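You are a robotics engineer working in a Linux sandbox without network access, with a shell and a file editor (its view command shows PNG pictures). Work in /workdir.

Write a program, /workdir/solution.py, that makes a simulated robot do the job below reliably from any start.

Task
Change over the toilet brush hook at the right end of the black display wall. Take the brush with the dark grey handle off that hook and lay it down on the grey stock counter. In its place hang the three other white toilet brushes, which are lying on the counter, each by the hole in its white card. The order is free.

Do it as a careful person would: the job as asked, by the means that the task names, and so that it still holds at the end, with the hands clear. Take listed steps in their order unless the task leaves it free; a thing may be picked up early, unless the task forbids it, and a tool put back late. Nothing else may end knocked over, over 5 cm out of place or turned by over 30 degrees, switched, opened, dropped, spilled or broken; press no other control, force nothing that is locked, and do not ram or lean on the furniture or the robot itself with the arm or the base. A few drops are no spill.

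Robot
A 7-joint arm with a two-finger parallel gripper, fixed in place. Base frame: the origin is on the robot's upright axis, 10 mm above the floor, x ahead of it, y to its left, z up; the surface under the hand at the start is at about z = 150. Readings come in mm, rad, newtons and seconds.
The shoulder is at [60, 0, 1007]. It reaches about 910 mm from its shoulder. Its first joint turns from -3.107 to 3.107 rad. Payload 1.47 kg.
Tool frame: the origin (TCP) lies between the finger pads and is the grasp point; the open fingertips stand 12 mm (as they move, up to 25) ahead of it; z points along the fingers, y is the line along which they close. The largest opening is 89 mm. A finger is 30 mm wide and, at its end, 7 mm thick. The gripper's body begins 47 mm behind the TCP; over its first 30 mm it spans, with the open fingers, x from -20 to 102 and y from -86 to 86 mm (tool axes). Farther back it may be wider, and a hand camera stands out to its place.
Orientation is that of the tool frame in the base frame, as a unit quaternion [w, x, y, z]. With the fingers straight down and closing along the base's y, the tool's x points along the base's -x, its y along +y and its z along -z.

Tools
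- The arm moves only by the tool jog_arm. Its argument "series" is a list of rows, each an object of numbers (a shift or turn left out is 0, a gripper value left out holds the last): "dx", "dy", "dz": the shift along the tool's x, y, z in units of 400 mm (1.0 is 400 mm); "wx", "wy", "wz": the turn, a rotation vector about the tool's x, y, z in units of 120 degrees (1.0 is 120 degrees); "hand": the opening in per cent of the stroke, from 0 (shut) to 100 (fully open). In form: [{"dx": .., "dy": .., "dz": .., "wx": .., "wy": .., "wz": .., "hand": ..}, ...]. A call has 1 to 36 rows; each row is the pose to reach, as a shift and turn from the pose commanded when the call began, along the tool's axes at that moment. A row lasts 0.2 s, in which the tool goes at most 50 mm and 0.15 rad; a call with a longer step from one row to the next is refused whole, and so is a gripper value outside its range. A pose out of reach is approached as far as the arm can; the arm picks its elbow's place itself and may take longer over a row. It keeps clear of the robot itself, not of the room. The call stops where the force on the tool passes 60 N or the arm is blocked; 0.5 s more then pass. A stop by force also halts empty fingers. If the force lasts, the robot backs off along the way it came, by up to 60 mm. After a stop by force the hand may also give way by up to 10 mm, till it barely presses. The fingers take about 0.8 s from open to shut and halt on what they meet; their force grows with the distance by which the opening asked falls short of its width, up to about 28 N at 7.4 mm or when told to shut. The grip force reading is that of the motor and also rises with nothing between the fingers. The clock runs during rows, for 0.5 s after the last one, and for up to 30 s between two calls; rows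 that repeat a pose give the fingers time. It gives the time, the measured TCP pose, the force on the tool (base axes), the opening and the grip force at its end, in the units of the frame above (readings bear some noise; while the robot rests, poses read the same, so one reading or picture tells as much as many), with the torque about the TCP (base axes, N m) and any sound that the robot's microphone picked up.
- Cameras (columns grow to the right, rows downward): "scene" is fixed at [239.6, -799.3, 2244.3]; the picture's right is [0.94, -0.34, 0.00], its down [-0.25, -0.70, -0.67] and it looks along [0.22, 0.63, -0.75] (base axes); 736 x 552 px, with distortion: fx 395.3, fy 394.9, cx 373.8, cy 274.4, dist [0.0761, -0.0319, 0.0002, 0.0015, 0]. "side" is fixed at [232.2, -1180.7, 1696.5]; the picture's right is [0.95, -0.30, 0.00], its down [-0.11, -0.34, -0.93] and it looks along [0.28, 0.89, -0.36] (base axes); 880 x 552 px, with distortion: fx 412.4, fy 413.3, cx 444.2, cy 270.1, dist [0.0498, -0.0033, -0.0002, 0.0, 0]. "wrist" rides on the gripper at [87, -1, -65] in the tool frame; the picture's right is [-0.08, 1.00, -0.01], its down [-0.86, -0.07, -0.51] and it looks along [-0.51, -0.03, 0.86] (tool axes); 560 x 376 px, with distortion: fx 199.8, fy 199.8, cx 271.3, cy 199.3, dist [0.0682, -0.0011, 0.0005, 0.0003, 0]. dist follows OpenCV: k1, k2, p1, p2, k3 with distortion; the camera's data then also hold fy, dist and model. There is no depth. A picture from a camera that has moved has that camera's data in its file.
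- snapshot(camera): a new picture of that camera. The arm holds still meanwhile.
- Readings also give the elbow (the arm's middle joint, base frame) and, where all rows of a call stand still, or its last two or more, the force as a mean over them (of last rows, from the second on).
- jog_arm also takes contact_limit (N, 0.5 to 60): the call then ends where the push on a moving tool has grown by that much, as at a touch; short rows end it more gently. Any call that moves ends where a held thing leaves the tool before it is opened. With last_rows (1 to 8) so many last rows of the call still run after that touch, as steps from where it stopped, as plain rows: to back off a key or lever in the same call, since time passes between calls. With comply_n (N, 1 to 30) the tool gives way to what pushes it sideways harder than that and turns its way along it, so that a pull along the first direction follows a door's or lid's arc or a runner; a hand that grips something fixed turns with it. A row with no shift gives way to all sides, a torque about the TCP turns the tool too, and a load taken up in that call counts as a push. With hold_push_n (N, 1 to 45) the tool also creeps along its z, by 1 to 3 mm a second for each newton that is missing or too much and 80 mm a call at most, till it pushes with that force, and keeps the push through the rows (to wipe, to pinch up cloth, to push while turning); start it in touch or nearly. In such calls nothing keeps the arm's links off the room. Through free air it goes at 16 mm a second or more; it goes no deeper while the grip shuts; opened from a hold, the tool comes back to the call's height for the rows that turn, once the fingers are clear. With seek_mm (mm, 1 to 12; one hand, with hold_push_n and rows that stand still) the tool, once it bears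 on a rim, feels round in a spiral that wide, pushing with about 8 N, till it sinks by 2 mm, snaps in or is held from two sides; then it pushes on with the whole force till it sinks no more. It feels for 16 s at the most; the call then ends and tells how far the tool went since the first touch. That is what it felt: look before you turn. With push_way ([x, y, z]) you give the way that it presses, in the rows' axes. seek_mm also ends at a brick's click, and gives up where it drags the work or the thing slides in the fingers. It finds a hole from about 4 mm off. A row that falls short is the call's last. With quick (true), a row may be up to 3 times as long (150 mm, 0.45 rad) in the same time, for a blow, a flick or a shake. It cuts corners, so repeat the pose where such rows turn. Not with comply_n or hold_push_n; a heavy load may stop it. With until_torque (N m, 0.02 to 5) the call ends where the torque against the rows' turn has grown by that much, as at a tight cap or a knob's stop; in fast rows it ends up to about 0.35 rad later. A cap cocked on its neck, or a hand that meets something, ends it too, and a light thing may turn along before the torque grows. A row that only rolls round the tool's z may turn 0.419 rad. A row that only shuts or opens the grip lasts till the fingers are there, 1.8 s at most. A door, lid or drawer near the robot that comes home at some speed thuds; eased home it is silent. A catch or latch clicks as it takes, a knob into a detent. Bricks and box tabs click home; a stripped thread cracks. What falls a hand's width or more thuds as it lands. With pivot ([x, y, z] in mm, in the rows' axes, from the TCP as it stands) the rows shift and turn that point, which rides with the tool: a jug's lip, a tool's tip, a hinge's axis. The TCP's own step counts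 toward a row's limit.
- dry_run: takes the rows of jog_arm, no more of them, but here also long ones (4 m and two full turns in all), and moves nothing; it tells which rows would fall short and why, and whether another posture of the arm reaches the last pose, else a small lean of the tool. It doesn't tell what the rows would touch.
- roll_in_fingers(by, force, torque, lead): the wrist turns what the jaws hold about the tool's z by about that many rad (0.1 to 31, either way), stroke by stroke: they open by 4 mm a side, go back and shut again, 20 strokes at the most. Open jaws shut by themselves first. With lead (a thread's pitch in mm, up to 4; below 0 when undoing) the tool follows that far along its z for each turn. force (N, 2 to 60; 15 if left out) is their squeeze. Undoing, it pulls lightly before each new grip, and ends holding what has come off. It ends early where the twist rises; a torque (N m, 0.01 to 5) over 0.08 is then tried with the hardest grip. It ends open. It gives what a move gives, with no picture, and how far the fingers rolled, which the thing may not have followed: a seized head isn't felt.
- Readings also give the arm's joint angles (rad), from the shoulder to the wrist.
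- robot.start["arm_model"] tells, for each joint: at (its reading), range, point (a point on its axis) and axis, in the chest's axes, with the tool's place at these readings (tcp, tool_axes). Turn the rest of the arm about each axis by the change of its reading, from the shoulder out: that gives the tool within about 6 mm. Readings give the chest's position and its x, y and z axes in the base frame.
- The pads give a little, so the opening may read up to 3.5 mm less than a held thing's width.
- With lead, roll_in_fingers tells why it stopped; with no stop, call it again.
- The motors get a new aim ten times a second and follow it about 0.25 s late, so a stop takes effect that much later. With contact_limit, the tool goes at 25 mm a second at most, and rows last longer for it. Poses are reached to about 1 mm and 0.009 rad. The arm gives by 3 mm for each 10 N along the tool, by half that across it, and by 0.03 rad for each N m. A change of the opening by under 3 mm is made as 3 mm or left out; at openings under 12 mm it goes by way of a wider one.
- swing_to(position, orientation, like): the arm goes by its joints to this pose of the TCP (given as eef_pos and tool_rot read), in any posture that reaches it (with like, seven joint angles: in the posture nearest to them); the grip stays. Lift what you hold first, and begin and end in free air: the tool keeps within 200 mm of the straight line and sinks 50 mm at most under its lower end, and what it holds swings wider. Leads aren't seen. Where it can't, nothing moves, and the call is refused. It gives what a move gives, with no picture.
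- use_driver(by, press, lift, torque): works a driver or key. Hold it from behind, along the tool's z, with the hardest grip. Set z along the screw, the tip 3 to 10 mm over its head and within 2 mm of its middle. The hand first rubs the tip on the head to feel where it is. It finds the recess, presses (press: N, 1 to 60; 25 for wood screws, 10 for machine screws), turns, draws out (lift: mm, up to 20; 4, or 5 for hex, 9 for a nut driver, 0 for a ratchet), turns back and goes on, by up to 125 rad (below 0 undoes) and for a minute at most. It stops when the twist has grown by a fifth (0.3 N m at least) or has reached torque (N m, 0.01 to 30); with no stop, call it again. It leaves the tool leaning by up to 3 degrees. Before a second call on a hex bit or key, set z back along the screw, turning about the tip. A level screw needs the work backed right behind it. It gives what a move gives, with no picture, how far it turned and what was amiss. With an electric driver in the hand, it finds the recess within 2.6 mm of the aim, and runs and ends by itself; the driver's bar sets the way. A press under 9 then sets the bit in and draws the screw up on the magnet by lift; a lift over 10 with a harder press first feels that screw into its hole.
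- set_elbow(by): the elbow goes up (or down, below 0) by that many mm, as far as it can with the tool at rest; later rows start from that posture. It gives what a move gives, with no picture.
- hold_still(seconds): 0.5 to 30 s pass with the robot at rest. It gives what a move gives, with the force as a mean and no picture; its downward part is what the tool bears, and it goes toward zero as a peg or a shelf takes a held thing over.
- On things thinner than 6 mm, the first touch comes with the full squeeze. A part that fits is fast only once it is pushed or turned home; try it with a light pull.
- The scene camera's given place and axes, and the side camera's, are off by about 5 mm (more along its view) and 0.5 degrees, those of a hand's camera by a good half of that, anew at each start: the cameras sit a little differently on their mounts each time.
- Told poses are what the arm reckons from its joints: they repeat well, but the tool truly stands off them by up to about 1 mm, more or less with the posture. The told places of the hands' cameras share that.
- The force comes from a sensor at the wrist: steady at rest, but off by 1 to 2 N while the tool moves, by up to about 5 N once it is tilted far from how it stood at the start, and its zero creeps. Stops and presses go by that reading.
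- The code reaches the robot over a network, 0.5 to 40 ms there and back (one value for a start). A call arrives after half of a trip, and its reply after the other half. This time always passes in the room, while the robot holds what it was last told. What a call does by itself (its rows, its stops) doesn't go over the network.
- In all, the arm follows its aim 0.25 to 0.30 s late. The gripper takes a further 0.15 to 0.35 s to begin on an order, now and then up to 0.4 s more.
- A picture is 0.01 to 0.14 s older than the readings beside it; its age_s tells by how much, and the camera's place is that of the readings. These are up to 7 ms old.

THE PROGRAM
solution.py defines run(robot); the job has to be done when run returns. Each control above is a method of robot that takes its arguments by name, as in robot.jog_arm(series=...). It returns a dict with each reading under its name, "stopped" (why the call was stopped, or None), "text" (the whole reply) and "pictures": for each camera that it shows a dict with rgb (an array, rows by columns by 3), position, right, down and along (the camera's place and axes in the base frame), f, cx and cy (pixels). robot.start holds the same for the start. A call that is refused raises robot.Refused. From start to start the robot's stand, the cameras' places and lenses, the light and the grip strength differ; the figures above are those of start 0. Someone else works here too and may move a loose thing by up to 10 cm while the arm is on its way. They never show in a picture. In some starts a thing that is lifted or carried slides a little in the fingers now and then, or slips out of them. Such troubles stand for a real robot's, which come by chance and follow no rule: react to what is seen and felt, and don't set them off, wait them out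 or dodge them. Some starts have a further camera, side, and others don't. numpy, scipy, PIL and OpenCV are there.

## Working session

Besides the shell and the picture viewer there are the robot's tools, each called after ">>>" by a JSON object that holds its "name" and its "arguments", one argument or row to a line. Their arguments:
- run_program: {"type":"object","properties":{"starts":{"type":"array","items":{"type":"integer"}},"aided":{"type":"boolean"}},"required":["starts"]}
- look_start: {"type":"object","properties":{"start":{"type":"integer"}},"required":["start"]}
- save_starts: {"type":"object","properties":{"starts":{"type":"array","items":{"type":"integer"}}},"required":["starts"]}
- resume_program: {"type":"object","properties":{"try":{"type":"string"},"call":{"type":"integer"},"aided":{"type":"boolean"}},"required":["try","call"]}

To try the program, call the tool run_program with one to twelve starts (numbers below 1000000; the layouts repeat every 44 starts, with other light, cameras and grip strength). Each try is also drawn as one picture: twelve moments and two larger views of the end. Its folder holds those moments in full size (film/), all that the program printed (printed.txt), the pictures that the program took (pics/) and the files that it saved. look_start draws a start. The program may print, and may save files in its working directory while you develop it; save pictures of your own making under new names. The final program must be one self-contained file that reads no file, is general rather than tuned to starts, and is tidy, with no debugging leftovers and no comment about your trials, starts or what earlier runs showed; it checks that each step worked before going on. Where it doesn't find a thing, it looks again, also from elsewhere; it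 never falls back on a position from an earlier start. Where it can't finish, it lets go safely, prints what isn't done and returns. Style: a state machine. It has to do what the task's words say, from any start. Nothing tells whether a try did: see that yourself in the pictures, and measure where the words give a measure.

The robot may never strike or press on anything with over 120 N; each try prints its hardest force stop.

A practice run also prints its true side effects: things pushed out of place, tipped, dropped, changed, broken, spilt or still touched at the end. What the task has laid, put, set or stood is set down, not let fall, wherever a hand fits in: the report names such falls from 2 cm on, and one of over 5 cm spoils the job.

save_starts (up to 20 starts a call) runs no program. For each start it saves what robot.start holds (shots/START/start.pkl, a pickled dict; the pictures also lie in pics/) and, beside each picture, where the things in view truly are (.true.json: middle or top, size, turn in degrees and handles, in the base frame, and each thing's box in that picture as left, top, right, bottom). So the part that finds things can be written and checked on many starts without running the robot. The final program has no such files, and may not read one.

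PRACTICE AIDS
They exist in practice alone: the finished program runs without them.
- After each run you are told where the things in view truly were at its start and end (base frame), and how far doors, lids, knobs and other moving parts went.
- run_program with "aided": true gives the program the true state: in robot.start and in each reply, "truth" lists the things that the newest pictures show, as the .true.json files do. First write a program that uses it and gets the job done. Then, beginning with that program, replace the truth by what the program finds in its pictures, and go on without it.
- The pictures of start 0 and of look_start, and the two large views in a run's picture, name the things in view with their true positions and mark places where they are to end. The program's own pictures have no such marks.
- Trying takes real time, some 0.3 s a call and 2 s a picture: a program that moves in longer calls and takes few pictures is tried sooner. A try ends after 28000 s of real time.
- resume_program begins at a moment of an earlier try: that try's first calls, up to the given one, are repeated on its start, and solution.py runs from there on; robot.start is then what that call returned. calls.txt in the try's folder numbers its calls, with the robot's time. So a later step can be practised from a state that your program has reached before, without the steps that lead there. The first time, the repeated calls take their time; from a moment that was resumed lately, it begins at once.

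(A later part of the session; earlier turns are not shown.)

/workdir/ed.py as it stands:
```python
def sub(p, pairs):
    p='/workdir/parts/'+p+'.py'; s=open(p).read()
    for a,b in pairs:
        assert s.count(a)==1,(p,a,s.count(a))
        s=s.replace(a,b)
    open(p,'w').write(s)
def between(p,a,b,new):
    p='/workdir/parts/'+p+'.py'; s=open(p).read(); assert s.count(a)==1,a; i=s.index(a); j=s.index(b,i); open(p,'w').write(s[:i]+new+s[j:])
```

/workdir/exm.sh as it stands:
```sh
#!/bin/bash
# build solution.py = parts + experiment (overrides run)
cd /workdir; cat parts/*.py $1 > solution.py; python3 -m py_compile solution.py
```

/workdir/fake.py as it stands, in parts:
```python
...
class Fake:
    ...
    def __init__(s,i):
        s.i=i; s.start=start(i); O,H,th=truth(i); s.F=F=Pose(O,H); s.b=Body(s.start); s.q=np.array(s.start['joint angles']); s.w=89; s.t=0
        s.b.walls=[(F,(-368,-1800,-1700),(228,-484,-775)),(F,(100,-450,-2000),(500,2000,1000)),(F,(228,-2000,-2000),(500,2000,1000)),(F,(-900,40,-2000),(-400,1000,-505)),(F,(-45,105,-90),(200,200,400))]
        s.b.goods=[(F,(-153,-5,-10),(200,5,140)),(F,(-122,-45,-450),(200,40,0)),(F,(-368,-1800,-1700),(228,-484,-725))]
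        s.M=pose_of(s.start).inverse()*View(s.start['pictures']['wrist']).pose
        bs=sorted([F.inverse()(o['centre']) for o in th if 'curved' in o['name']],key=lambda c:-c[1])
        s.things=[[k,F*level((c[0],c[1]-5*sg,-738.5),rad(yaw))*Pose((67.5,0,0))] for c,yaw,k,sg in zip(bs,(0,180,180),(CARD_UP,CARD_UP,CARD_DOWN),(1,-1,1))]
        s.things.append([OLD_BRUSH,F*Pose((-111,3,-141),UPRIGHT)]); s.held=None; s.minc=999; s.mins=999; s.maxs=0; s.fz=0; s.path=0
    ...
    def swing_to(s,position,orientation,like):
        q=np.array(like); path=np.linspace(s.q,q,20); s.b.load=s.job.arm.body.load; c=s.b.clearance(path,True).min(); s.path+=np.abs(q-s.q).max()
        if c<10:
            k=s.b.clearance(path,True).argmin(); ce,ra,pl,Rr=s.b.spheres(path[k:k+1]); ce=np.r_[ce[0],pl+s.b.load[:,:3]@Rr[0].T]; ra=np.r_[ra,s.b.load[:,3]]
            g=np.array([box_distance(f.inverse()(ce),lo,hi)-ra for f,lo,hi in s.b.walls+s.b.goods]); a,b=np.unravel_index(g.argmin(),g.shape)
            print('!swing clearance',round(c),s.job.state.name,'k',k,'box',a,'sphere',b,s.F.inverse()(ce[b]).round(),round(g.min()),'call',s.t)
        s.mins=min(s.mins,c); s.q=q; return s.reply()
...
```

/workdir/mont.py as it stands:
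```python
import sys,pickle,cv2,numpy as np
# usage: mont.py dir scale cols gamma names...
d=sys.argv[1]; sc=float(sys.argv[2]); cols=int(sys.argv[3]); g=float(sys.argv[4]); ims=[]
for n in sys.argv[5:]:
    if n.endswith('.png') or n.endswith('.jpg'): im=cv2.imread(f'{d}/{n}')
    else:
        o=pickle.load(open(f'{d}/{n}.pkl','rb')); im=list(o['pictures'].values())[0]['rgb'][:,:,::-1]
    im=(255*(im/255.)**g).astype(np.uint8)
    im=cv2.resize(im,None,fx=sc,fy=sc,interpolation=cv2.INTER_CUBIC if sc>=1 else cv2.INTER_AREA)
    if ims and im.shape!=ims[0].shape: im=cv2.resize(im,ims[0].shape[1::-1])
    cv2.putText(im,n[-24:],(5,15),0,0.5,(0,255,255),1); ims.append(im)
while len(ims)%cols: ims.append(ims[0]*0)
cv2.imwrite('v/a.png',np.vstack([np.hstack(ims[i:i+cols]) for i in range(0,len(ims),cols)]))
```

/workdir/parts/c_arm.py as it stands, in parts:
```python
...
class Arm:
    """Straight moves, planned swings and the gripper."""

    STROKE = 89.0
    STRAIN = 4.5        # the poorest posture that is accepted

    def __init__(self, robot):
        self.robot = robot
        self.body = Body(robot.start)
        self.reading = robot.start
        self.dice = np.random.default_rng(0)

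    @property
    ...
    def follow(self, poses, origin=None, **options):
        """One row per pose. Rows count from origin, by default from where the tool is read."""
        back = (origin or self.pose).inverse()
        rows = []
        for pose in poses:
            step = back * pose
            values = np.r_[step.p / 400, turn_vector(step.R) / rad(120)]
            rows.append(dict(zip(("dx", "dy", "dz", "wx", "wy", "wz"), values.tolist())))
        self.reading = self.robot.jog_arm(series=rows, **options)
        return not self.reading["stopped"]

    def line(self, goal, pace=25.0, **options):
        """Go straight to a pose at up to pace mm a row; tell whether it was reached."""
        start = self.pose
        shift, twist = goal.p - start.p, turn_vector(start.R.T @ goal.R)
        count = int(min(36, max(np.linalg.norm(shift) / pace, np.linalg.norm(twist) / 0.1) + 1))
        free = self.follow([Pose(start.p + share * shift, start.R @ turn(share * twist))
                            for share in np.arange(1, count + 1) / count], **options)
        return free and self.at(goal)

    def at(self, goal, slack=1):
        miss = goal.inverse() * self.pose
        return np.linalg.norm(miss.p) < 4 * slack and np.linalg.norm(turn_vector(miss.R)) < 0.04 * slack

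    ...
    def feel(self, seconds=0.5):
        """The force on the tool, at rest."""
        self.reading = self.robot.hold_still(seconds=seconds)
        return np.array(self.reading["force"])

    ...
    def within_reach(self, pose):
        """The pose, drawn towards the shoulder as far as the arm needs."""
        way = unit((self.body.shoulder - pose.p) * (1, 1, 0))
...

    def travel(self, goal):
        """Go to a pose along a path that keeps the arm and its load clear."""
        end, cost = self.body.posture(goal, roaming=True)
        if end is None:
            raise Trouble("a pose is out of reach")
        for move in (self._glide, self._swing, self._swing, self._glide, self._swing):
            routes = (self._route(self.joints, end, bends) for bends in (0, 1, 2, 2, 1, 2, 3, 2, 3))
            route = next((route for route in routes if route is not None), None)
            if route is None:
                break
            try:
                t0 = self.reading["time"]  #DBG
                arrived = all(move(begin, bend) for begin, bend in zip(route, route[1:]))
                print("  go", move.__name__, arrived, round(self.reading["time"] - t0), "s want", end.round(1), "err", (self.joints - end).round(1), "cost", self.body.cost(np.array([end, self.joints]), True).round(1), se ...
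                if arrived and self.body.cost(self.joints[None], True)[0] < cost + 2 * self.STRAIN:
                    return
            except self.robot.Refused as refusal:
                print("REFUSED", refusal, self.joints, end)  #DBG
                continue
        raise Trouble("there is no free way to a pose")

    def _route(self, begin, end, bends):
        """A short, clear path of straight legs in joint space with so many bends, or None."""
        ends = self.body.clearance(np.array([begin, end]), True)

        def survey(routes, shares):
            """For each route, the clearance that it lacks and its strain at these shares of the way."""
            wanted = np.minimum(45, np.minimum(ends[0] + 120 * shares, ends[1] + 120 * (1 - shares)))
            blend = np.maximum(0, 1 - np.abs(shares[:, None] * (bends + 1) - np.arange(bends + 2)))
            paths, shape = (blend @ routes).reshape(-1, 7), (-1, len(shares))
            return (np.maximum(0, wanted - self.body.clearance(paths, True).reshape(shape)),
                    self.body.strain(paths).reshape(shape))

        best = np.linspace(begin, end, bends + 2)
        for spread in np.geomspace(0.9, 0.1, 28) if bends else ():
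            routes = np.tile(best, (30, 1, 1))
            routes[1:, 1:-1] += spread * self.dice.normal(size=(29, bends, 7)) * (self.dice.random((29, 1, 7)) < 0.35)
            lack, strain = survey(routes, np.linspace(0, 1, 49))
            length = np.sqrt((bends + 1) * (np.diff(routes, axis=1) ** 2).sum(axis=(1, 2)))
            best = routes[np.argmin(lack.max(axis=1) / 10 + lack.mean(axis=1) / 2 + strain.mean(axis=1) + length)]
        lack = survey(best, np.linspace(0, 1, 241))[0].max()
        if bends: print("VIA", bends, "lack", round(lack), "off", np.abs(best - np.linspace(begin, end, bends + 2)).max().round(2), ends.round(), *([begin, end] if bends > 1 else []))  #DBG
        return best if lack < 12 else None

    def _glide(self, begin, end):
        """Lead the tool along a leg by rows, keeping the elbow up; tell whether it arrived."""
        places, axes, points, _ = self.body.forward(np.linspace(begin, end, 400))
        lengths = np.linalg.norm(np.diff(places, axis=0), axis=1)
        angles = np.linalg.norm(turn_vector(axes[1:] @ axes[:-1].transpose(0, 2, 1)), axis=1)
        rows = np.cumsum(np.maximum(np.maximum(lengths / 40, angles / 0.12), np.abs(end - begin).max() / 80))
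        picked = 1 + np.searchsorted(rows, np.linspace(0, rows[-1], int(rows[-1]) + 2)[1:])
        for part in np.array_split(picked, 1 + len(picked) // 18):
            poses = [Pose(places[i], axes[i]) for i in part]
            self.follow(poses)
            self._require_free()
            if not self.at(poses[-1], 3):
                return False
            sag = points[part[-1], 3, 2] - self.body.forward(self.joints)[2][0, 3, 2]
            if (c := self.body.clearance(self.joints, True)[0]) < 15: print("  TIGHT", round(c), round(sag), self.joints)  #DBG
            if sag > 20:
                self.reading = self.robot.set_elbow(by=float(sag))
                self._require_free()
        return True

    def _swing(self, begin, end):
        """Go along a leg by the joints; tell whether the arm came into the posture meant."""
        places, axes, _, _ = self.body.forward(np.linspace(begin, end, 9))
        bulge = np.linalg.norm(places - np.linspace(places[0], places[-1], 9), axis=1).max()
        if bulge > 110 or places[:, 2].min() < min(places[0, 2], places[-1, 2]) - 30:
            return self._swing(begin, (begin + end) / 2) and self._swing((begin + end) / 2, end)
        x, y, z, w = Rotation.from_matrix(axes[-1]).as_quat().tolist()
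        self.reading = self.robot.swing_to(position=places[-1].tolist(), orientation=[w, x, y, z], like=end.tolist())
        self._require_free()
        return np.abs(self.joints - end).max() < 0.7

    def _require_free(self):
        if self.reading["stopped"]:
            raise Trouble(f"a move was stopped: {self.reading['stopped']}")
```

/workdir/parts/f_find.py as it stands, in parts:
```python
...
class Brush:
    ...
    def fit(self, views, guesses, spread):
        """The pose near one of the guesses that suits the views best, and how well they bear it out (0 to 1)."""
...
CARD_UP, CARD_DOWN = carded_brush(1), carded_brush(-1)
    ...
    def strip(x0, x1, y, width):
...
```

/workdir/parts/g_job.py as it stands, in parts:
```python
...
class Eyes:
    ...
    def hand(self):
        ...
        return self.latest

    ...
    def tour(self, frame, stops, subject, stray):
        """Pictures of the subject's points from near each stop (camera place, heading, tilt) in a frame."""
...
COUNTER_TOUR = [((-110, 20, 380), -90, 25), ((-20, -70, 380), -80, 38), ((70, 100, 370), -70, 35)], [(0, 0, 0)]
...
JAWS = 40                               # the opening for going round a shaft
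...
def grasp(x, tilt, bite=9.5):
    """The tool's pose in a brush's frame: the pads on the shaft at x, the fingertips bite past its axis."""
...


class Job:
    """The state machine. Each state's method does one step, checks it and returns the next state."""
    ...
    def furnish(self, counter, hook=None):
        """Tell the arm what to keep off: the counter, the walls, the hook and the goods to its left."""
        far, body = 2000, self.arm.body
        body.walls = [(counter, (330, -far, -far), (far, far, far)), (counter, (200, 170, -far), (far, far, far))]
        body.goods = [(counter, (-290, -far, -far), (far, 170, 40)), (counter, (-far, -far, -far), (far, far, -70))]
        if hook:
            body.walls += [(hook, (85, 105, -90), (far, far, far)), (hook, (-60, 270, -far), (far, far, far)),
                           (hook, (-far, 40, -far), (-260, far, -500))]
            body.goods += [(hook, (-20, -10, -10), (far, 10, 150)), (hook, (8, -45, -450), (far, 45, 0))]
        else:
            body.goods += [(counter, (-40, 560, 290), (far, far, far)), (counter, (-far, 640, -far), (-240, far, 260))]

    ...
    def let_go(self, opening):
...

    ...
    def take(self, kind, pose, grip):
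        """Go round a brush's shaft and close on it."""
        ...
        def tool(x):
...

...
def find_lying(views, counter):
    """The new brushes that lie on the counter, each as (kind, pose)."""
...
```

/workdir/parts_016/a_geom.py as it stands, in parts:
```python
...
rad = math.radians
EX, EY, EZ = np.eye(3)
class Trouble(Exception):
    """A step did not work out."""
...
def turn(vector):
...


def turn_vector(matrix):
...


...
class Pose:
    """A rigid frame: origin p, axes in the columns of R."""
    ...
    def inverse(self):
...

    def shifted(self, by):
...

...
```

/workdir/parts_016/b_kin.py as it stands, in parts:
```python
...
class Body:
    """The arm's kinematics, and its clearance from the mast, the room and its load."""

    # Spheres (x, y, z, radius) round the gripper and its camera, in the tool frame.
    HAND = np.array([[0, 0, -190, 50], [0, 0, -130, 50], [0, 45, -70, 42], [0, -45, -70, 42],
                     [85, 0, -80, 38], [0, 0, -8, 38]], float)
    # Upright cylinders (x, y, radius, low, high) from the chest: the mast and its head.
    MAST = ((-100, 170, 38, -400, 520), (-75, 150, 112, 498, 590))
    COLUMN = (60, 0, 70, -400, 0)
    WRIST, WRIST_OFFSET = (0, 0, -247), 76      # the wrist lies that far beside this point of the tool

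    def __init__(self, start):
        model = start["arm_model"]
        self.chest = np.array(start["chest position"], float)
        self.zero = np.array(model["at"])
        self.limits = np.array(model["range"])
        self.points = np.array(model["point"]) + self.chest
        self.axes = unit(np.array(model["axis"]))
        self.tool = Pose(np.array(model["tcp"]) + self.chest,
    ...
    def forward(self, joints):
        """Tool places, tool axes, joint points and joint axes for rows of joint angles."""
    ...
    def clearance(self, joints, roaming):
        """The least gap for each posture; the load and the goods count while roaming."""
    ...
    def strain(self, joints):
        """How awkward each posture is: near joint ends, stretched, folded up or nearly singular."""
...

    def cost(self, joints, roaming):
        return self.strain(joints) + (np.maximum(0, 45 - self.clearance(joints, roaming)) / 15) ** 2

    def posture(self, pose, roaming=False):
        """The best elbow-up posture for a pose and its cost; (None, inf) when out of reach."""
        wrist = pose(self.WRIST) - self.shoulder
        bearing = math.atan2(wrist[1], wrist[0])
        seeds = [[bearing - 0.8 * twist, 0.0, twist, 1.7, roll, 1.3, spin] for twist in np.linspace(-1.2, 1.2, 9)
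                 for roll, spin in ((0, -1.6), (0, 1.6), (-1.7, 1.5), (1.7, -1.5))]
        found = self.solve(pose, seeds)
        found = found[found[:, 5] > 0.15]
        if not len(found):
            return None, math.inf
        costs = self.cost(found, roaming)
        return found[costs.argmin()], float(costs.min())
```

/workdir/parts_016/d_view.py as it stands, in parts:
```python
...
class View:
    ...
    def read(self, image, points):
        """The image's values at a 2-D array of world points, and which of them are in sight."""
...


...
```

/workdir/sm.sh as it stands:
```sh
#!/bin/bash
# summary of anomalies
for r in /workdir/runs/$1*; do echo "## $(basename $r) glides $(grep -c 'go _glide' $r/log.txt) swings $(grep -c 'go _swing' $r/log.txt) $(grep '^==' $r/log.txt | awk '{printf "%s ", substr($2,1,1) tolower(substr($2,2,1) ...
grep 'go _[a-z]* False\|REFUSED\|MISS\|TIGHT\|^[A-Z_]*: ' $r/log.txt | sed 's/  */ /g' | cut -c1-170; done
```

View /workdir/v/a.png

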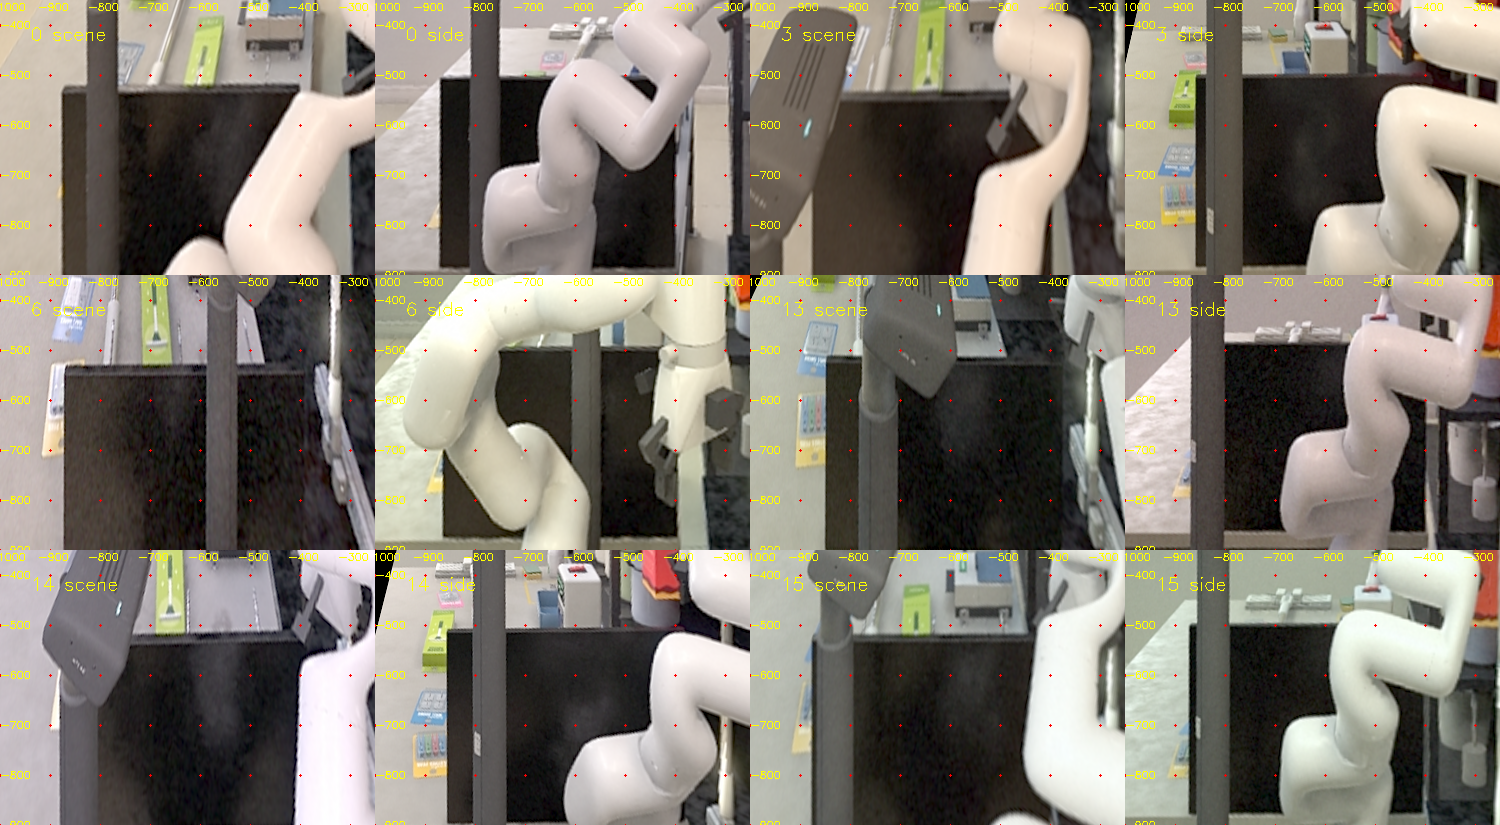

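```bash
cd /workdir && python3 - <<'E'
from ed import *
between('c_arm','    def travel(self, goal):','    def _route(','''    def travel(self, goal):
        """Swing to a pose along a joint path that keeps the arm and its load clear."""
        margin = Body.MARGIN
        for bends in (0, 1, 2, 2, 1, 2, 3, 2, 2, 3):
            end, _ = self.body.posture(goal, True, margin)
            if end is None:
                raise Trouble("a pose is out of reach")
            route = self._route(self.joints, end, bends)
            try:
                if route is not None and all(self._swing(*leg) for leg in zip(route, route[1:])) or self.at(goal):
                    return
            except self.robot.Refused:
                print("REFUSED", self.joints, end)  #DBG
                margin += 20
                if np.abs(end - self.joints).max() < self.STRIDE and self.line(goal, 10, contact_limit=8):
                    return
        raise Trouble("there is no free way to a pose")

''')
s=open('parts/c_arm.py').read(); i=s.index('    def _glide(self')
s=s[:i]+'''    def _swing(self, begin, end):
        """Go along a leg in strides so short that the posture carries over; tell whether it did."""
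        strides = max(np.abs(end - begin).max(), np.linalg.norm((end - begin)[:4])) / self.STRIDE
        for joints in np.linspace(begin, end, int(strides) + 2)[1:]:
            places, axes, _, _ = self.body.forward(joints)
            x, y, z, w = Rotation.from_matrix(axes[0]).as_quat().tolist()
            self.reading = self.robot.swing_to(position=places[0].tolist(), orientation=[w, x, y, z],
                                               like=joints.tolist())
            if (e := np.abs(self.joints - joints).max()) > .3: print("  OFF", joints, self.joints - joints)  #DBG
            if (c := self.body.clearance(self.joints, False)[0]) < 10: print("  TIGHT", round(c), self.joints)  #DBG
            if self.reading["stopped"]:
                raise Trouble(f"a swing was stopped: {self.reading['stopped']}")
            if np.abs(self.joints - joints).max() > self.STRIDE:
                return False
        return True
'''
open('parts/c_arm.py','w').write(s)
sub('c_arm',[('''    STRAIN = 4.5 ''','''    STRIDE = 0.7        # the most that a joint turns in one swing
    STRAIN = 4.5 '''),('def at(self, goal, slack=1):','def at(self, goal):'),('4 * slack and','4 and'),('0.04 * slack','0.04'),
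('''        return not self.reading["stopped"]
''','''        if (c := self.body.clearance(self.joints, False)[0]) < 5 or "blocked" in str(self.reading["stopped"]): print("  TIGHT jog", round(c), self.joints, self.reading["stopped"])  #DBG
        return not self.reading["stopped"]
'''),
('''        return free and self.at(goal)
''','''        if free and not self.at(goal): print("  SHORT", (goal.inverse() * self.pose).p, turn_vector((goal.inverse() * self.pose).R), self.joints)  #DBG
        return free and self.at(goal)
''')])
sub('b_kin',[('''        costs = self.cost(found, roaming)
''','''        costs = self.strain(found) + (np.maximum(0, margin - self.clearance(found, roaming)) / 15) ** 2
'''),('''    def cost(self, joints, roaming):
        return self.strain(joints) + (np.maximum(0, 45 - self.clearance(joints, roaming)) / 15) ** 2

''',''),('def posture(self, pose, roaming=False):','def posture(self, pose, roaming=False, margin=MARGIN):'),
('(-100, 170, 38,','(-100, 170, 55,'),
('''    COLUMN = (''','''    MARGIN = 45         # the clearance that is wished for
    COLUMN = (''')])
sub('b_kin',[('''    MARGIN = 45         # the clearance that is wished for
    COLUMN = (60, 0, 70, -400, 0)
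''','''    COLUMN = (60, 0, 70, -400, 0)
    MARGIN = 45         # the clearance that is wished for
''')])
sub('c_arm',[('np.minimum(45, np.minimum(ends','np.minimum(Body.MARGIN, np.minimum(ends')])
sub('g_job',[('(hook, (-far, 40, -far), (-260, far, -500))','(hook, (-far, -12, -far), (-255, far, -475))'),
('(counter, (-far, 640, -far), (-240, far, 260))','(counter, (-far, 605, -far), (-240, far, 280))')])
s=open('fake.py').read().replace("(F,(-900,40,-2000),(-400,1000,-505))","(F,(-900,-10,-2000),(-395,1000,-480))"); open('fake.py','w').write(s)
E
sed -i 's/go _\[a-z\]\* False/OFF\\|SHORT/; s/glides .* swings \$(grep -c .go _swing. \$r\/log.txt) //' sm.sh; ./mk.sh
for r in 106 108; do grep -B4 'cannot be brought' runs/017_start$r/log.txt | sed 's/  */ /g' | cut -c1-150; done; for r in 102 107; do grep -B5 'not come to rest' runs/017_start$r/log.txt | grep -v 'pic\|VIA' | sed 's/  */ /g' | cut -c1-150; done; grep -B1 'MISS None' runs/017_start101/log.txt; grep 'take' runs/017_start108/log.txt | tail -1;  grep 'held' runs/017_start108/log.txt | tail -3
python3 mont.py runs 0.6 4 1 $(cd runs; ls 017_start101/map* | head -2; ls 017_start108/map* | head -3;  ls 017_start107/map* | head -3)
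```

```text
1352 solution.py
VIA 1 lack 0 off 0.67 [47. 69.]
 go _glide True 9 s want [ 0.4 -0.6 0. 2.3 -2. 1.5 1.7] err [-1.7 -0.6 0.6 -0. 0.8 -1.2 0.1] cost [0. 4.4] 
 pic 50
 held [0.95, 0.88, 0.95] hole [185.6 -0.1 179.3] d [-1. 1.2 5. ] [-0.3 2.1 -0.2] 19.1
HANG: the card cannot be brought before the hook
 pic 54
 held [0.28, 0.52] hole [ 170.7 15. -149.7] d [12.9 -0.4 -3.6] [ 23.7 -33.7 4.1] 19.5
 pic 55
 held [0.23, 0.45] hole [202. -22.5 -3.2] d [-27.3 -2.8 0.6] [-27.1 1.8 6.5] 19.5
HANG: the card cannot be brought before the hook
 place [ 112.4 -551.6 918.2] [ 0. 0. -41.6]
 go _glide True 8 s want [-1.4 0.4 0. 1.3 -0.1 1.6 -0.7] err [ 0.2 0. -0.3 0. 0.1 -0. -0. ] cost [0. 0.] 
 held [0.59] hole [226.6 3.1 -35.2] d [-22.5 -1.5 7. ] [-0.3 -4.3 0.2] 18.8
 laid at 35.6 True [0.1, -0.7, 0.7]
LAY_DOWN: the brush does not come to rest on the counter's top
 go _glide True 8 s want [-1.4 -0. 0. 2.1 0.7 0.6 -1.5] err [-0. 0. 0. -0. -0. 0. 0.] cost [0. 0.] 
 held [0.67, 0.43, 0.55] hole [169.2 -1.9 136.8] d [-10.1 -3.6 -5.5] [-6.3 -5.8 2.9] 18.8
 laid at 27.1 True [0.0, 0.3, -0.4]
LAY_DOWN: the brush does not come to rest on the counter's top
--
 go _glide True 8 s want [-1.4 -0. 0. 2.1 0.7 0.6 -1.4] err [-0.1 -0. 0.1 0. 0. -0. -0. ] cost [0. 0.] 
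 held [0.84, 0.4, 0.49] hole [200. 0.3 143.2] d [19.7 -1.5 -2.5] [-5. -6.7 2.7] 18.8
 laid at 27.2 True [0.1, 0.3, -0.4]
LAY_DOWN: the brush does not come to rest on the counter's top
--
 place [ 117.4 -572.9 925.7] [ 0. 0. -35.2]
 go _glide True 6 s want [-1.5 -0. 0. 2. 0.7 0.6 -1.5] err [-0.1 -0. 0.1 0. -0. -0. 0. ] cost [0. 0.] 
 held [0.82, 0.29, 0.29] hole [199.2 1.4 150. ] d [22.8 -1.3 -2.8] [ 2.9 -5.3 2.6] 18.4
 laid at 22.2 True [0.5, 0.4, -0.1]
LAY_DOWN: the brush does not come to rest on the counter's top
  held [0.94, 0.93, 0.95] hole [204.4   0.5 155.9] d [-0.1  0.4  4. ] [-0.2 -0.5 -0. ] 19.2
  MISS None
--
  held [0.77, 0.97, 0.95] hole [189.1  -4.5 184.2] d [-1.6 -0.1 -5.9] [1.6 1.9 0.8] 18.9
  MISS None
  take False [ 423.  -415.1  918.5] [   1.4   -0.1 -178.3] [-95.   0.  18.] 20 True
  held [0.95, 0.4] hole [ 169.4    5.4 -135.5] d [-8.9 -1.2 -0.9] [ 6.9 -0.5 -1.9] 19.5
  held [0.77, 0.65] hole [ 167.5   15.6 -162.1] d [18.9 -2.9 -4.1] [-6.9 -6.  -0.6] 19.5
  held [0.73, 0.31] hole [ 166.1  -12.9 -140.8] d [-17.1   0.4   1.4] [1.9 4.1 5.6] 19.5
```

View /workdir/v/a.png

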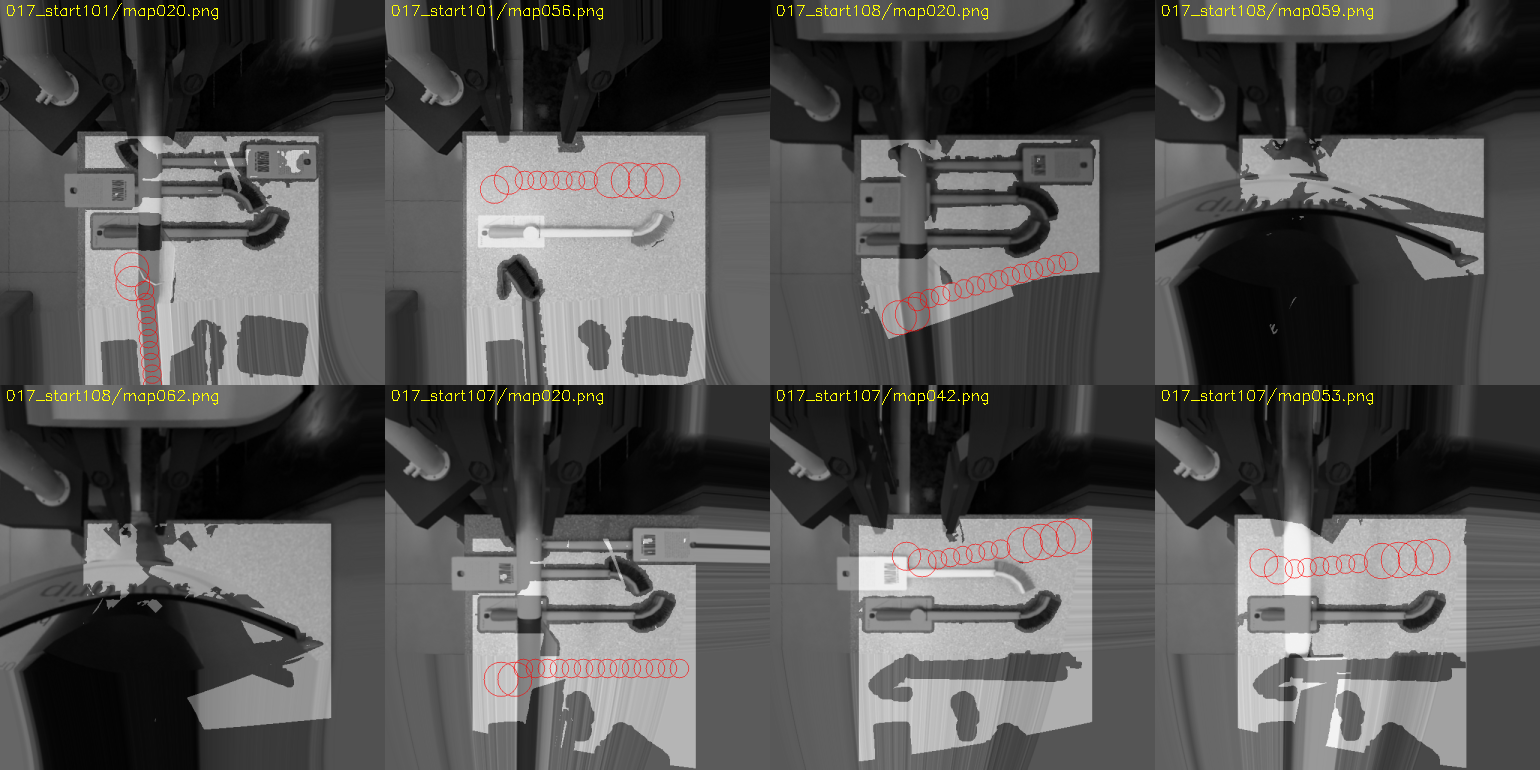

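```bash
cd /workdir && cat > hd.sh <<'E'
#!/bin/bash
# big in-hand changes
python3 - "$@" <<'P'
import sys,re,glob
for f in sorted(sum((glob.glob(f'/workdir/runs/{a}*/log.txt') for a in sys.argv[1:]),[])):
    print('##',f.split('/')[-2]); take=''
    for l in open(f):
        if l.startswith('=='): st=l.split()[1]
        if l.startswith('  pic'): pic=l.split()[1]
        if l.startswith('  take'): take=l.split()[1][0]+re.sub(' +',' ',l[l.rindex('['):]).strip()
        if l.startswith('  grip'): gf=l.split()[-1]; take=take if st=='PICK' else 'old'
        if l.startswith('  held'):
            g=[[float(x) for x in re.findall(r'-?[\d.]+',s)] for s in re.findall(r'\[[^\]]*\]',l)]
            if take!='old' and (abs(g[2][0])>3 or abs(g[3][1])>3 or abs(g[3][0])>4 or min(g[0])<.4): print(' ',st[:4],pic,take,gf,g[0],'slide',g[2][0],'rot',g[3],l.split()[-1])
P
E
chmod +x hd.sh; ./hd.sh 017_start101 017_start108 017_start107 017_start106 016 | cut -c1-130
```

```text
## 016_start16
  LAY_ 46 T[-109. 0. 17.] 10 False 27.4 [0.62, 0.91] slide 1.2 rot [0.6, -3.3, 0.5] 19.2
  LAY_ 63 F[-105. 0. 18.] -20 False 27.2 [0.86] slide 15.0 rot [0.1, -0.9, -0.2] 18.9
  LAY_ 64 F[-105. 0. 18.] -20 False 27.2 [0.64] slide -36.9 rot [1.5, -1.3, -0.4] 18.9
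## 016_start21
## 016_start24
  HANG 36 T[-113. 0. 19.] 40 True 27.9 [0.88, 0.88, 0.95] slide -4.7 rot [-0.9, -0.7, 0.3] 19.1
  HANG 46 T[-105. 0. 19.] 35 True 27.9 [0.93, 0.5, 0.76] slide -3.7 rot [-3.4, -2.6, 0.2] 19.1
  LAY_ 57 F[-108. 0. 15.] 0 False 27.5 [0.82] slide -33.0 rot [0.6, -5.8, -0.5] 18.9
## 016_start6
## 017_start101
  LAY_ 57 F[-109. 0. 16.] 5 False 27.7 [0.7, 0.93] slide 4.7 rot [1.4, -2.0, 0.0] 18.9
  PICK 63 F[-113. 0. 19.] 35 True 27.8 [0.8, 0.96, 0.95] slide 6.3 rot [0.5, 1.2, 0.1] 18.9
  HANG 64 F[-113. 0. 19.] 35 True 27.8 [0.95, 0.97, 0.95] slide 4.9 rot [1.4, 4.6, 0.6] 18.9
  HANG 87 F[-113. 0. 19.] 35 True 27.8 [0.95, 0.96, 0.95] slide 4.2 rot [0.7, 2.2, 0.2] 18.9
## 017_start106
  LAY_ 76 F[-108. 0. 15.] 0 False 21.1 [0.72] slide -30.6 rot [0.2, -0.5, -1.0] 18.7
## 017_start107
  LAY_ 53 T[-114. 0. 19.] 45 True 28.6 [0.92, 0.44, 0.43] slide -27.7 rot [15.2, -4.4, -0.1] 19.2
  LAY_ 54 T[-114. 0. 19.] 45 True 28.6 [0.67, 0.43, 0.55] slide -10.1 rot [-6.3, -5.8, 2.9] 18.8
  LAY_ 59 T[-114. 0. 19.] 45 True 28.6 [0.84, 0.4, 0.49] slide 19.7 rot [-5.0, -6.7, 2.7] 18.8
  LAY_ 63 T[-114. 0. 19.] 45 True 28.6 [0.91, 0.38, 0.57] slide 3.9 rot [2.4, 0.3, 0.0] 18.8
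  LAY_ 67 T[-114. 0. 19.] 45 True 28.6 [0.82, 0.29, 0.29] slide 22.8 rot [2.9, -5.3, 2.6] 18.4
  LAY_ 71 T[-114. 0. 19.] 45 True 28.6 [0.88, 0.27, 0.45] slide -4.2 rot [0.4, 6.2, -1.2] 18.4
  LAY_ 72 T[-114. 0. 19.] 45 True 28.6 [0.66, 0.44, 0.5] slide 18.0 rot [-14.8, 11.3, -1.6] 18.0
  LAY_ 82 T[-114. 0. 19.] 45 True 27.8 [0.7, 0.33, 0.95] slide 6.0 rot [-1.5, -8.6, 0.5] 19.2
  LAY_ 83 T[-114. 0. 19.] 45 True 27.8 [0.85, 0.33, 0.95] slide 4.4 rot [-2.7, -6.0, 0.1] 19.2
  LAY_ 93 T[-114. 0. 19.] 45 True 27.6 [0.84, 0.29, 0.51] slide -1.7 rot [13.2, -6.2, 0.7] 18.8
  LAY_ 97 T[-114. 0. 19.] 45 True 27.6 [0.85, 0.0, 0.93] slide 1.7 rot [-3.5, -7.1, 0.1] 19.2
  HANG 105 T[-114. 0. 19.] 45 True 27.7 [0.37, 0.87, 0.95] slide -0.2 rot [0.0, 0.2, -0.1] 19.2
  LAY_ 114 F[-107. 0. 17.] -10 False 27.7 [0.88] slide -3.2 rot [0.1, 0.1, -0.0] 18.8
  LAY_ 115 F[-107. 0. 17.] -10 False 27.7 [0.68] slide -15.4 rot [-0.2, 1.2, -0.6] 18.8
## 017_start108
  PICK 53 F[-95. 0. 18.] 20 True 28.0 [0.83, 0.71, 0.95] slide 4.6 rot [0.3, -31.8, 0.2] 19.5
  HANG 54 F[-95. 0. 18.] 20 True 28.0 [0.28, 0.52] slide 12.9 rot [23.7, -33.7, 4.1] 19.5
  HANG 55 F[-95. 0. 18.] 20 True 28.0 [0.23, 0.45] slide -27.3 rot [-27.1, 1.8, 6.5] 19.5
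  LAY_ 59 F[-95. 0. 18.] 20 True 28.0 [0.22, 0.45] slide -24.5 rot [4.0, 5.0, 0.1] 19.5
  LAY_ 66 F[-95. 0. 18.] 20 True 28.0 [0.76, 0.43] slide 5.5 rot [17.0, -30.9, 3.2] 19.5
  LAY_ 73 F[-95. 0. 18.] 20 True 28.0 [0.92, 0.24] slide -4.1 rot [-13.9, 11.8, -2.1] 19.5
  LAY_ 80 F[-95. 0. 18.] 20 True 28.0 [0.94, 0.44] slide 14.7 rot [6.9, -10.3, 4.6] 19.5
  LAY_ 87 F[-95. 0. 18.] 20 True 28.0 [0.95, 0.46] slide -8.2 rot [-15.5, 9.9, -1.7] 19.5
  LAY_ 91 F[-95. 0. 18.] 20 True 28.0 [0.95, 0.4] slide -8.9 rot [6.9, -0.5, -1.9] 19.5
  LAY_ 95 F[-95. 0. 18.] 20 True 28.0 [0.77, 0.65] slide 18.9 rot [-6.9, -6.0, -0.6] 19.5
  LAY_ 99 F[-95. 0. 18.] 20 True 28.0 [0.73, 0.31] slide -17.1 rot [1.9, 4.1, 5.6] 19.5
```

```bash
cd /workdir && python3 mont.py runs 0.68 4 1 017_start107/w049 017_start107/w053 017_start107/w054 017_start107/w082 017_start107/w097 017_start108/w053 017_start108/w054 017_start108/w059 016_start24/w045 016_start24/w046 016_start24/w057 016_start16/w064; grep -n 'pic 49' -A7 runs/017_start107/log.txt | cut -c1-150
```

```text
202:  pic 49
203-  held [0.83, 0.89, 0.95] hole [170.4   0.3 194.6] d [-0.6 -0.5  1.1] [ 0.   0.3 -0. ] 19.2
204-== HANG 285.2
205-  attitude [ 0. 13.  0.]
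206-VIA 1 lack 0 off 0.89 [ 6. 68.]
207-  TIGHT 13 -31 [-1.23 -0.48  0.12  1.87 -1.15  0.58  0.82]
208-HANG: a move was stopped: stopped in row 7: the arm was blocked (upper arm on something outside); the commanded pose is now the measured one
209-== LAY_DOWN 295.3
```

View /workdir/v/a.png

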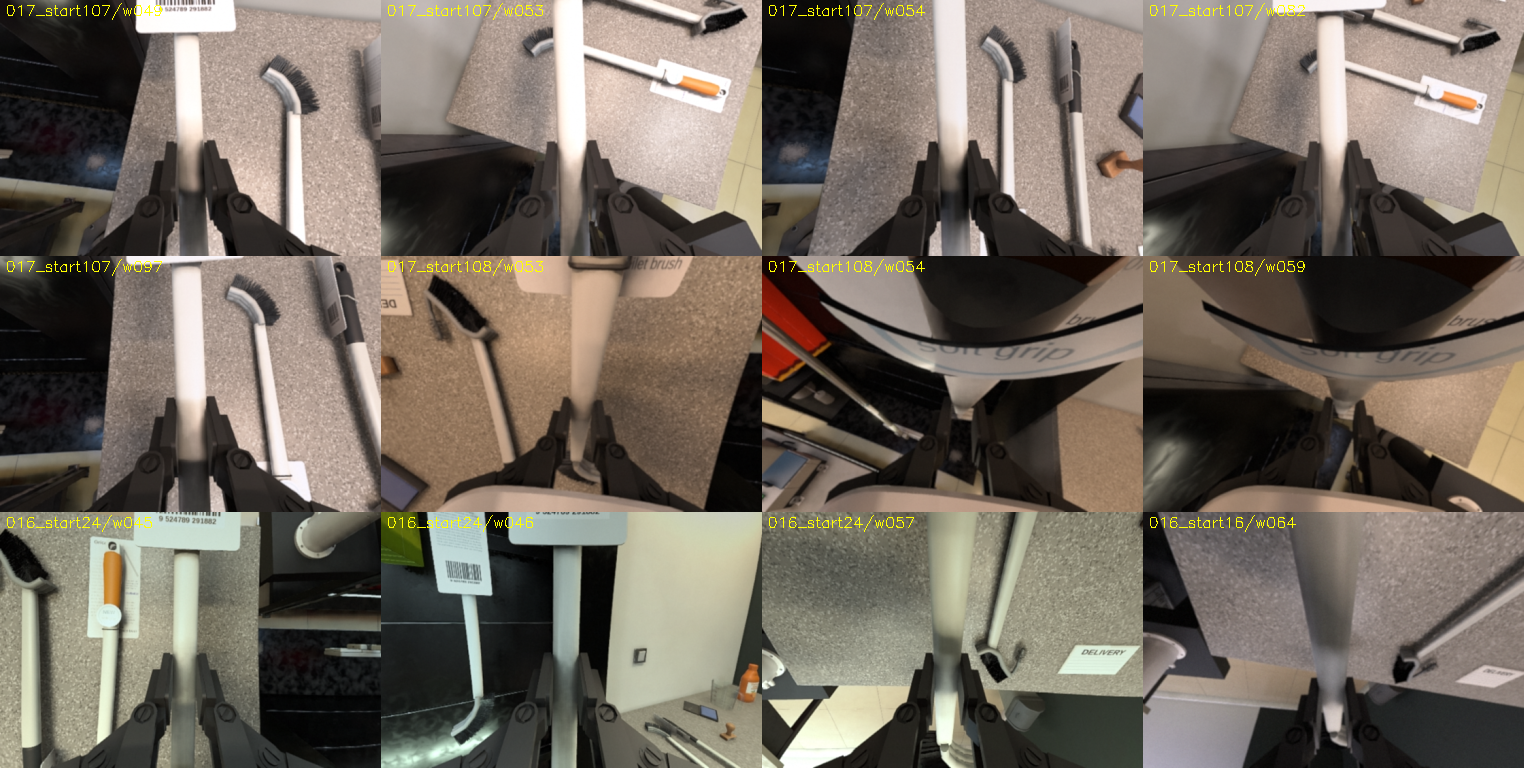

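```bash
cd /workdir && cat > ex9.py <<'E'
def run(robot):
    np.set_printoptions(precision=2, suppress=True, linewidth=200)
    import builtins; log = open("log.txt", "w"); globals()["print"] = lambda *a: builtins.print(*a, file=log, flush=True)
    j=Job(robot); a=j.arm; j.survey()
    brushes=find_lying(j.eyes.tour(j.counter,*COUNTER_TOUR,0),j.counter)
    for kind,pose in brushes:
        tilts=[t for t in (40,35,30,25,20,15) if all(a.body.posture(pose*grasp(kind.balance+s,rad(t)))[1]<8 for s in (-30,20))]
        if not tilts: continue
        tilt=tilts[0]; out=[]
        for s in (-30,-20,-10,0,10,20):
            grip=grasp(kind.balance+s,rad(tilt))
            (a.travel if s==-30 else a.line)(a.within_reach((pose*grip).shifted(70*EZ)))
            pose=kind.fit([j.eyes.hand()],[pose],(5,5,.5,.02,.004,.03))[0]
            j.take(kind,pose,grip); low=a.pose; t0=np.mean([(a.feel(),a.reading["ft_torque"])[1] for _ in range(1)],axis=0)
            def pitch():
                v=j.eyes.hand(); p,sh=kind.fit([v],[v.tool*Pose(R=turn(rad(k)*EY))*j.held for k in (0,-7,7)],(.5,1,.3,.1,.15,.02))
                return round(math.degrees(turn_vector(j.held.R.T@v.tool.R.T@p.R)[1]),1)
            p0=pitch(); a.line(low.shifted(35*EZ),8); up=a.pose
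            a.follow([up.shifted(z*EZ) for z in (40,0)*4]); p2=pitch()
            out.append((s,round(p2-p0,1)))
            a.line(low,4); j.let_go(JAWS); a.line(low.shifted(50*EZ))
        builtins.print(kind is CARD_UP,j.counter.inverse()(pose.p).round(),tilt,*out)
E
./exm.sh ex9.py
```

```text
(no output)
```

>>> {"name": "run_program", "arguments": {
  "starts": [108,107],
  "aided": true
}}

```text
start 108: the program ran to its end; ended at 381 s after 278 calls; force stops 0; side effects: none; picture: runs/022_start108/film.png
truly, at the start (base frame, mm): rim brush middle [508.0, 312.0, 1454.0], turned -88.0 degrees; stock counter worktop top [573.0, -799.0, 908.0], turned -88.0 degrees; orange-handled curved toilet brush middle [491.0, -406.0, 921.0], turned 92.0 degrees; brush hook top [617.0, 332.0, 1657.0], turned -88.0 degrees; orange-handled curved toilet brush middle [587.0, -222.0, 919.0], turned 92.0 degrees; brown-handled curved toilet brush middle [506.0, -316.0, 919.0], turned -88.0 degrees
truly, at the end (base frame, mm): rim brush middle [508.0, 312.0, 1454.0], turned -88.0 degrees; stock counter worktop top [573.0, -799.0, 908.0], turned -88.0 degrees; orange-handled curved toilet brush middle [492.0, -403.0, 921.0], turned 92.0 degrees; brush hook top [617.0, 332.0, 1657.0], turned -88.0 degrees; orange-handled curved toilet brush middle [589.0, -223.0, 919.0], turned 92.0 degrees; brown-handled curved toilet brush middle [503.0, -314.0, 919.0], turned -88.0 degrees; top stock counter drawer middle [499.0, -414.0, 777.0], slid to 0.0 (shut 0.0, open 475.0); rubber stamp middle [496.0, -747.0, 947.0], turned -72.0 degrees; second stock counter drawer middle [499.0, -414.0, 633.0], slid to 0.0 (shut 0.0, open 475.0); delivery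 card middle [371.0, -745.0, 909.0], turned -84.0 degrees; ink pad middle [759.0, -765.0, 916.0], turned -126.0 degrees; light switch rocker middle [859.0, -411.0, 1241.0], turned to 7.0 degrees (shut -7.0, open 7.0)
truly, parts that move: light switch rocker turns from -7 (shut) to 7 (open) degrees: 7 at the start, 7 to 7 on the way, 7 at the end; top stock counter drawer slides from 0 (shut) to 475 (open) mm: 0 at the start, 0 to 0 on the way, 0 at the end; second stock counter drawer slides from 0 (shut) to 475 (open) mm: 0 at the start, 0 to 0 on the way, 0 at the end; third stock counter drawer slides from 0 (shut) to 475 (open) mm: 0 at the start, 0 to 0 on the way, 0 at the end
True [-85. -14.  10.] 25 (-30, -0.7) (-20, -1.4) (-10, -0.8) (0, -0.2) (10, -1.5) (20, -5.5)
True [139.  64.  10.] 40 (-30, 0.3) (-20, 0.2) (-10, -0.1) (0, 0.2) (10, -0.2) (20, -0.3)
False [-100. -113.   12.] 15 (-30, 0.0) (-20, -1.2) (-10, -0.8) (0, 0.1) (10, -2.6) (20, -2.2)

start 107: the program ran to its end; ended at 245 s after 193 calls; force stops 0; side effects: none; picture: runs/022_start107/film.png
truly, at the start (base frame, mm): rim brush middle [559.0, -135.0, 1459.0], turned -130.0 degrees; stock counter worktop top [-134.0, -1006.0, 913.0], turned -130.0 degrees; orange-handled curved toilet brush middle [101.0, -673.0, 926.0], turned 50.0 degrees; brush hook top [653.0, -193.0, 1662.0], turned -130.0 degrees; orange-handled curved toilet brush middle [261.0, -586.0, 925.0], turned 50.0 degrees; brown-handled curved toilet brush middle [114.0, -564.0, 924.0], turned -130.0 degrees
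truly, at the end (base frame, mm): rim brush middle [559.0, -135.0, 1459.0], turned -130.0 degrees; stock counter worktop top [-134.0, -1006.0, 913.0], turned -130.0 degrees; orange-handled curved toilet brush middle [101.0, -673.0, 926.0], turned 50.0 degrees; brush hook top [653.0, -193.0, 1662.0], turned -130.0 degrees; orange-handled curved toilet brush middle [268.0, -583.0, 925.0], turned 51.0 degrees; brown-handled curved toilet brush middle [116.0, -560.0, 924.0], turned -131.0 degrees; top stock counter drawer middle [68.0, -670.0, 782.0], slid to 0.0 (shut 0.0, open 475.0); second stock counter drawer middle [68.0, -670.0, 638.0], slid to 0.0 (shut 0.0, open 475.0); rubber stamp middle [-46.0, -868.0, 952.0], turned -102.0 degrees; light switch rocker middle [338.0, -908.0, 1246.0], turned to 7.0 degrees (shut -7.0, open 7.0)
truly, parts that move: light switch rocker turns from -7 (shut) to 7 (open) degrees: 7 at the start, 7 to 7 on the way, 7 at the end; top stock counter drawer slides from 0 (shut) to 475 (open) mm: 0 at the start, 0 to 0 on the way, 0 at the end; second stock counter drawer slides from 0 (shut) to 475 (open) mm: 0 at the start, 0 to 0 on the way, 0 at the end
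True [-138.   16.   10.] 20 (-30, -1.3) (-20, -0.6) (-10, -1.5) (0, -4.1) (10, -0.5) (20, -0.1)
True [129.  85.  10.] 40 (-30, -1.2) (-20, -0.6) (-10, 0.3) (0, 0.2) (10, -0.2) (20, -0.1)
```

```bash
cd /workdir && cat > hd.sh <<'E'
#!/bin/bash
# in-hand changes: per carry, list of slides (x,z,pitch); '.' = none, '?' = poor fit
python3 - "$@" <<'P'
import sys,re,glob,os
for r in sorted(sum((glob.glob(f'/workdir/runs/{a}*') for a in sys.argv[1:]),[])):
    f=r+'/log.txt' if os.path.exists(r+'/log.txt') else r+'/printed.txt'
    o=r.split('/')[-1]
    for l in open(f):
        if l.startswith('=='): st=l.split()[1]
        if l.startswith('  take'): take=l.split()[1][0]+l.split()[-2]
        if l.startswith('  grip'): take=take if st=='PICK' else 'old'; o+=' | '+take+' '
        if 'left the tool' in l or 'slipped' in l: o+='LOST'
        if l.startswith('  held ['):
            g=[[float(x) for x in re.findall(r'-?[\d.]+',s)] for s in re.findall(r'\[[^\]]*\]',l)]
            o+='?' if min(g[0])<.45 or len(g[0])<2 else f'({g[2][0]:.0f},{g[2][2]:.0f},{g[3][1]:.0f})' if (g[2][0]**2+g[2][2]**2)**.5>2.6 or abs(g[3][1])>3 else '.'
    print(o)
P
E
./hd.sh 013 016 017
```

```text
013_start16 | old .LOSTLOST | T35 ...... | T10 ??? | T35 ......
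013_start21 | old .(4,-2,4)(2,-2,-0)(-1,-0,-13). | T40 ...... | T40 ...?......
013_start24 | old ..(3,-2,2) | T40 ..(-1,5,2)... | T35 ..?(1,6,-4)..
013_start6 | old .(15,-6,12)(-9,0,-6) | T45 ...... | T10 ??? | T10 ??? | T10 ??? | T10 ??? | T10 ??? | T10 ??? | T10 ???
016_start16 | old ..(12,-5,8)(-7,0,-5) | T35 ..... | T10 .(1,-6,-3) | T35 ..... | F-20 ?? | F35 .....
016_start21 | old (-3,0,-1)(-3,0,-2)(4,-2,2). | T40 ..... | T40 ..... | F20 (-0,-3,-1)(-0,6,3)...
016_start24 | old ..(12,-7,1)(-8,-2,-8) | T40 (1,-3,-1)?(-5,3,-1).. | T35 .(-4,6,-3)... | F0 ?? | F35 (0,-3,-1)(0,4,1)...
016_start6 | old ..(11,-4,7)(-7,0,-5) | T45 ..... | T10 .. | T45 ..... | F5 .. | F45 .(-1,3,0).?.
017_start101 | old ..(12,-5,9)(-7,0,-5) | T35 ..(0,3,-0).(-0,4,-0)... | T35 .(0,4,0)... | F5 .(5,-0,-2) | F35 (6,-2,1)(5,-5,5)............LOST | F35 .(4,-1,2).(-2,-6,2)...
017_start102 | old ..(11,-6,4)(-6,0,-6) | T45 .(8,7,-5)(3,-3,-1) | T45 .(-2,8,0)(-1,3,1).. | T35 .(-2,8,1)... | F-5 ??(-6,-9,8)(-15,1,-2) | F35 .(12,-6,7)(-0,-6,-2) | F35 ..(4,-4,-0) | F35 .(8,-5,4)(-1,-5,-2) | F35 .(6,-5,4)(0,-5,-2) | F35 (-0,-3,-2)(3,6,3)...
017_start103 | old ..(5,-6,1)(-5,1,-5) | T40 .(5,5,-1)... | T35 .(-1,4,2)... | F5 ?? | F35 (0,-3,-2)LOST
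017_start105
017_start106 | old ..(2,-1,0). | T40 .(-1,5,2)... | T10 ?? | T40 (0,-3,-2)(-1,5,2).. | T40 .(-1,5,2)... | F0 ?? | F35 .(-1,4,1)...
017_start107 | old ...(3,-3,-0) | T45 .(-1,4,2)(-1,6,-1).. | T10 ?? | T45 .???????? | T45 .?? | T45 .?? | T45 .(-1,8,2)?(0,3,-0). | F-10 ?? | F35 .(-1,5,2)...
017_start108 | old ..(6,1,-10)(-5,0,-8) | T35 .(-1,4,1)... | T25 .(-1,3,1)... | F20 (5,-16,-32)??????(-8,2,10)?(19,-4,-6)?
017_start110 | old ..(12,-3,1)(-2,-2,-6) | T35 (0,-4,-2).(-0,-4,-2) | T35 (0,-4,-2)(0,3,0)(0,-4,-2) | T35 (1,-4,-2)(0,3,0)(0,-3,-2) | T35 (1,-3,-2)(-0,3,-0)(-0,-4,-2) | T35 (1,-4,-2)(0,3,1)(-0,-3,-2) | T35 (1,-3,-2).
```

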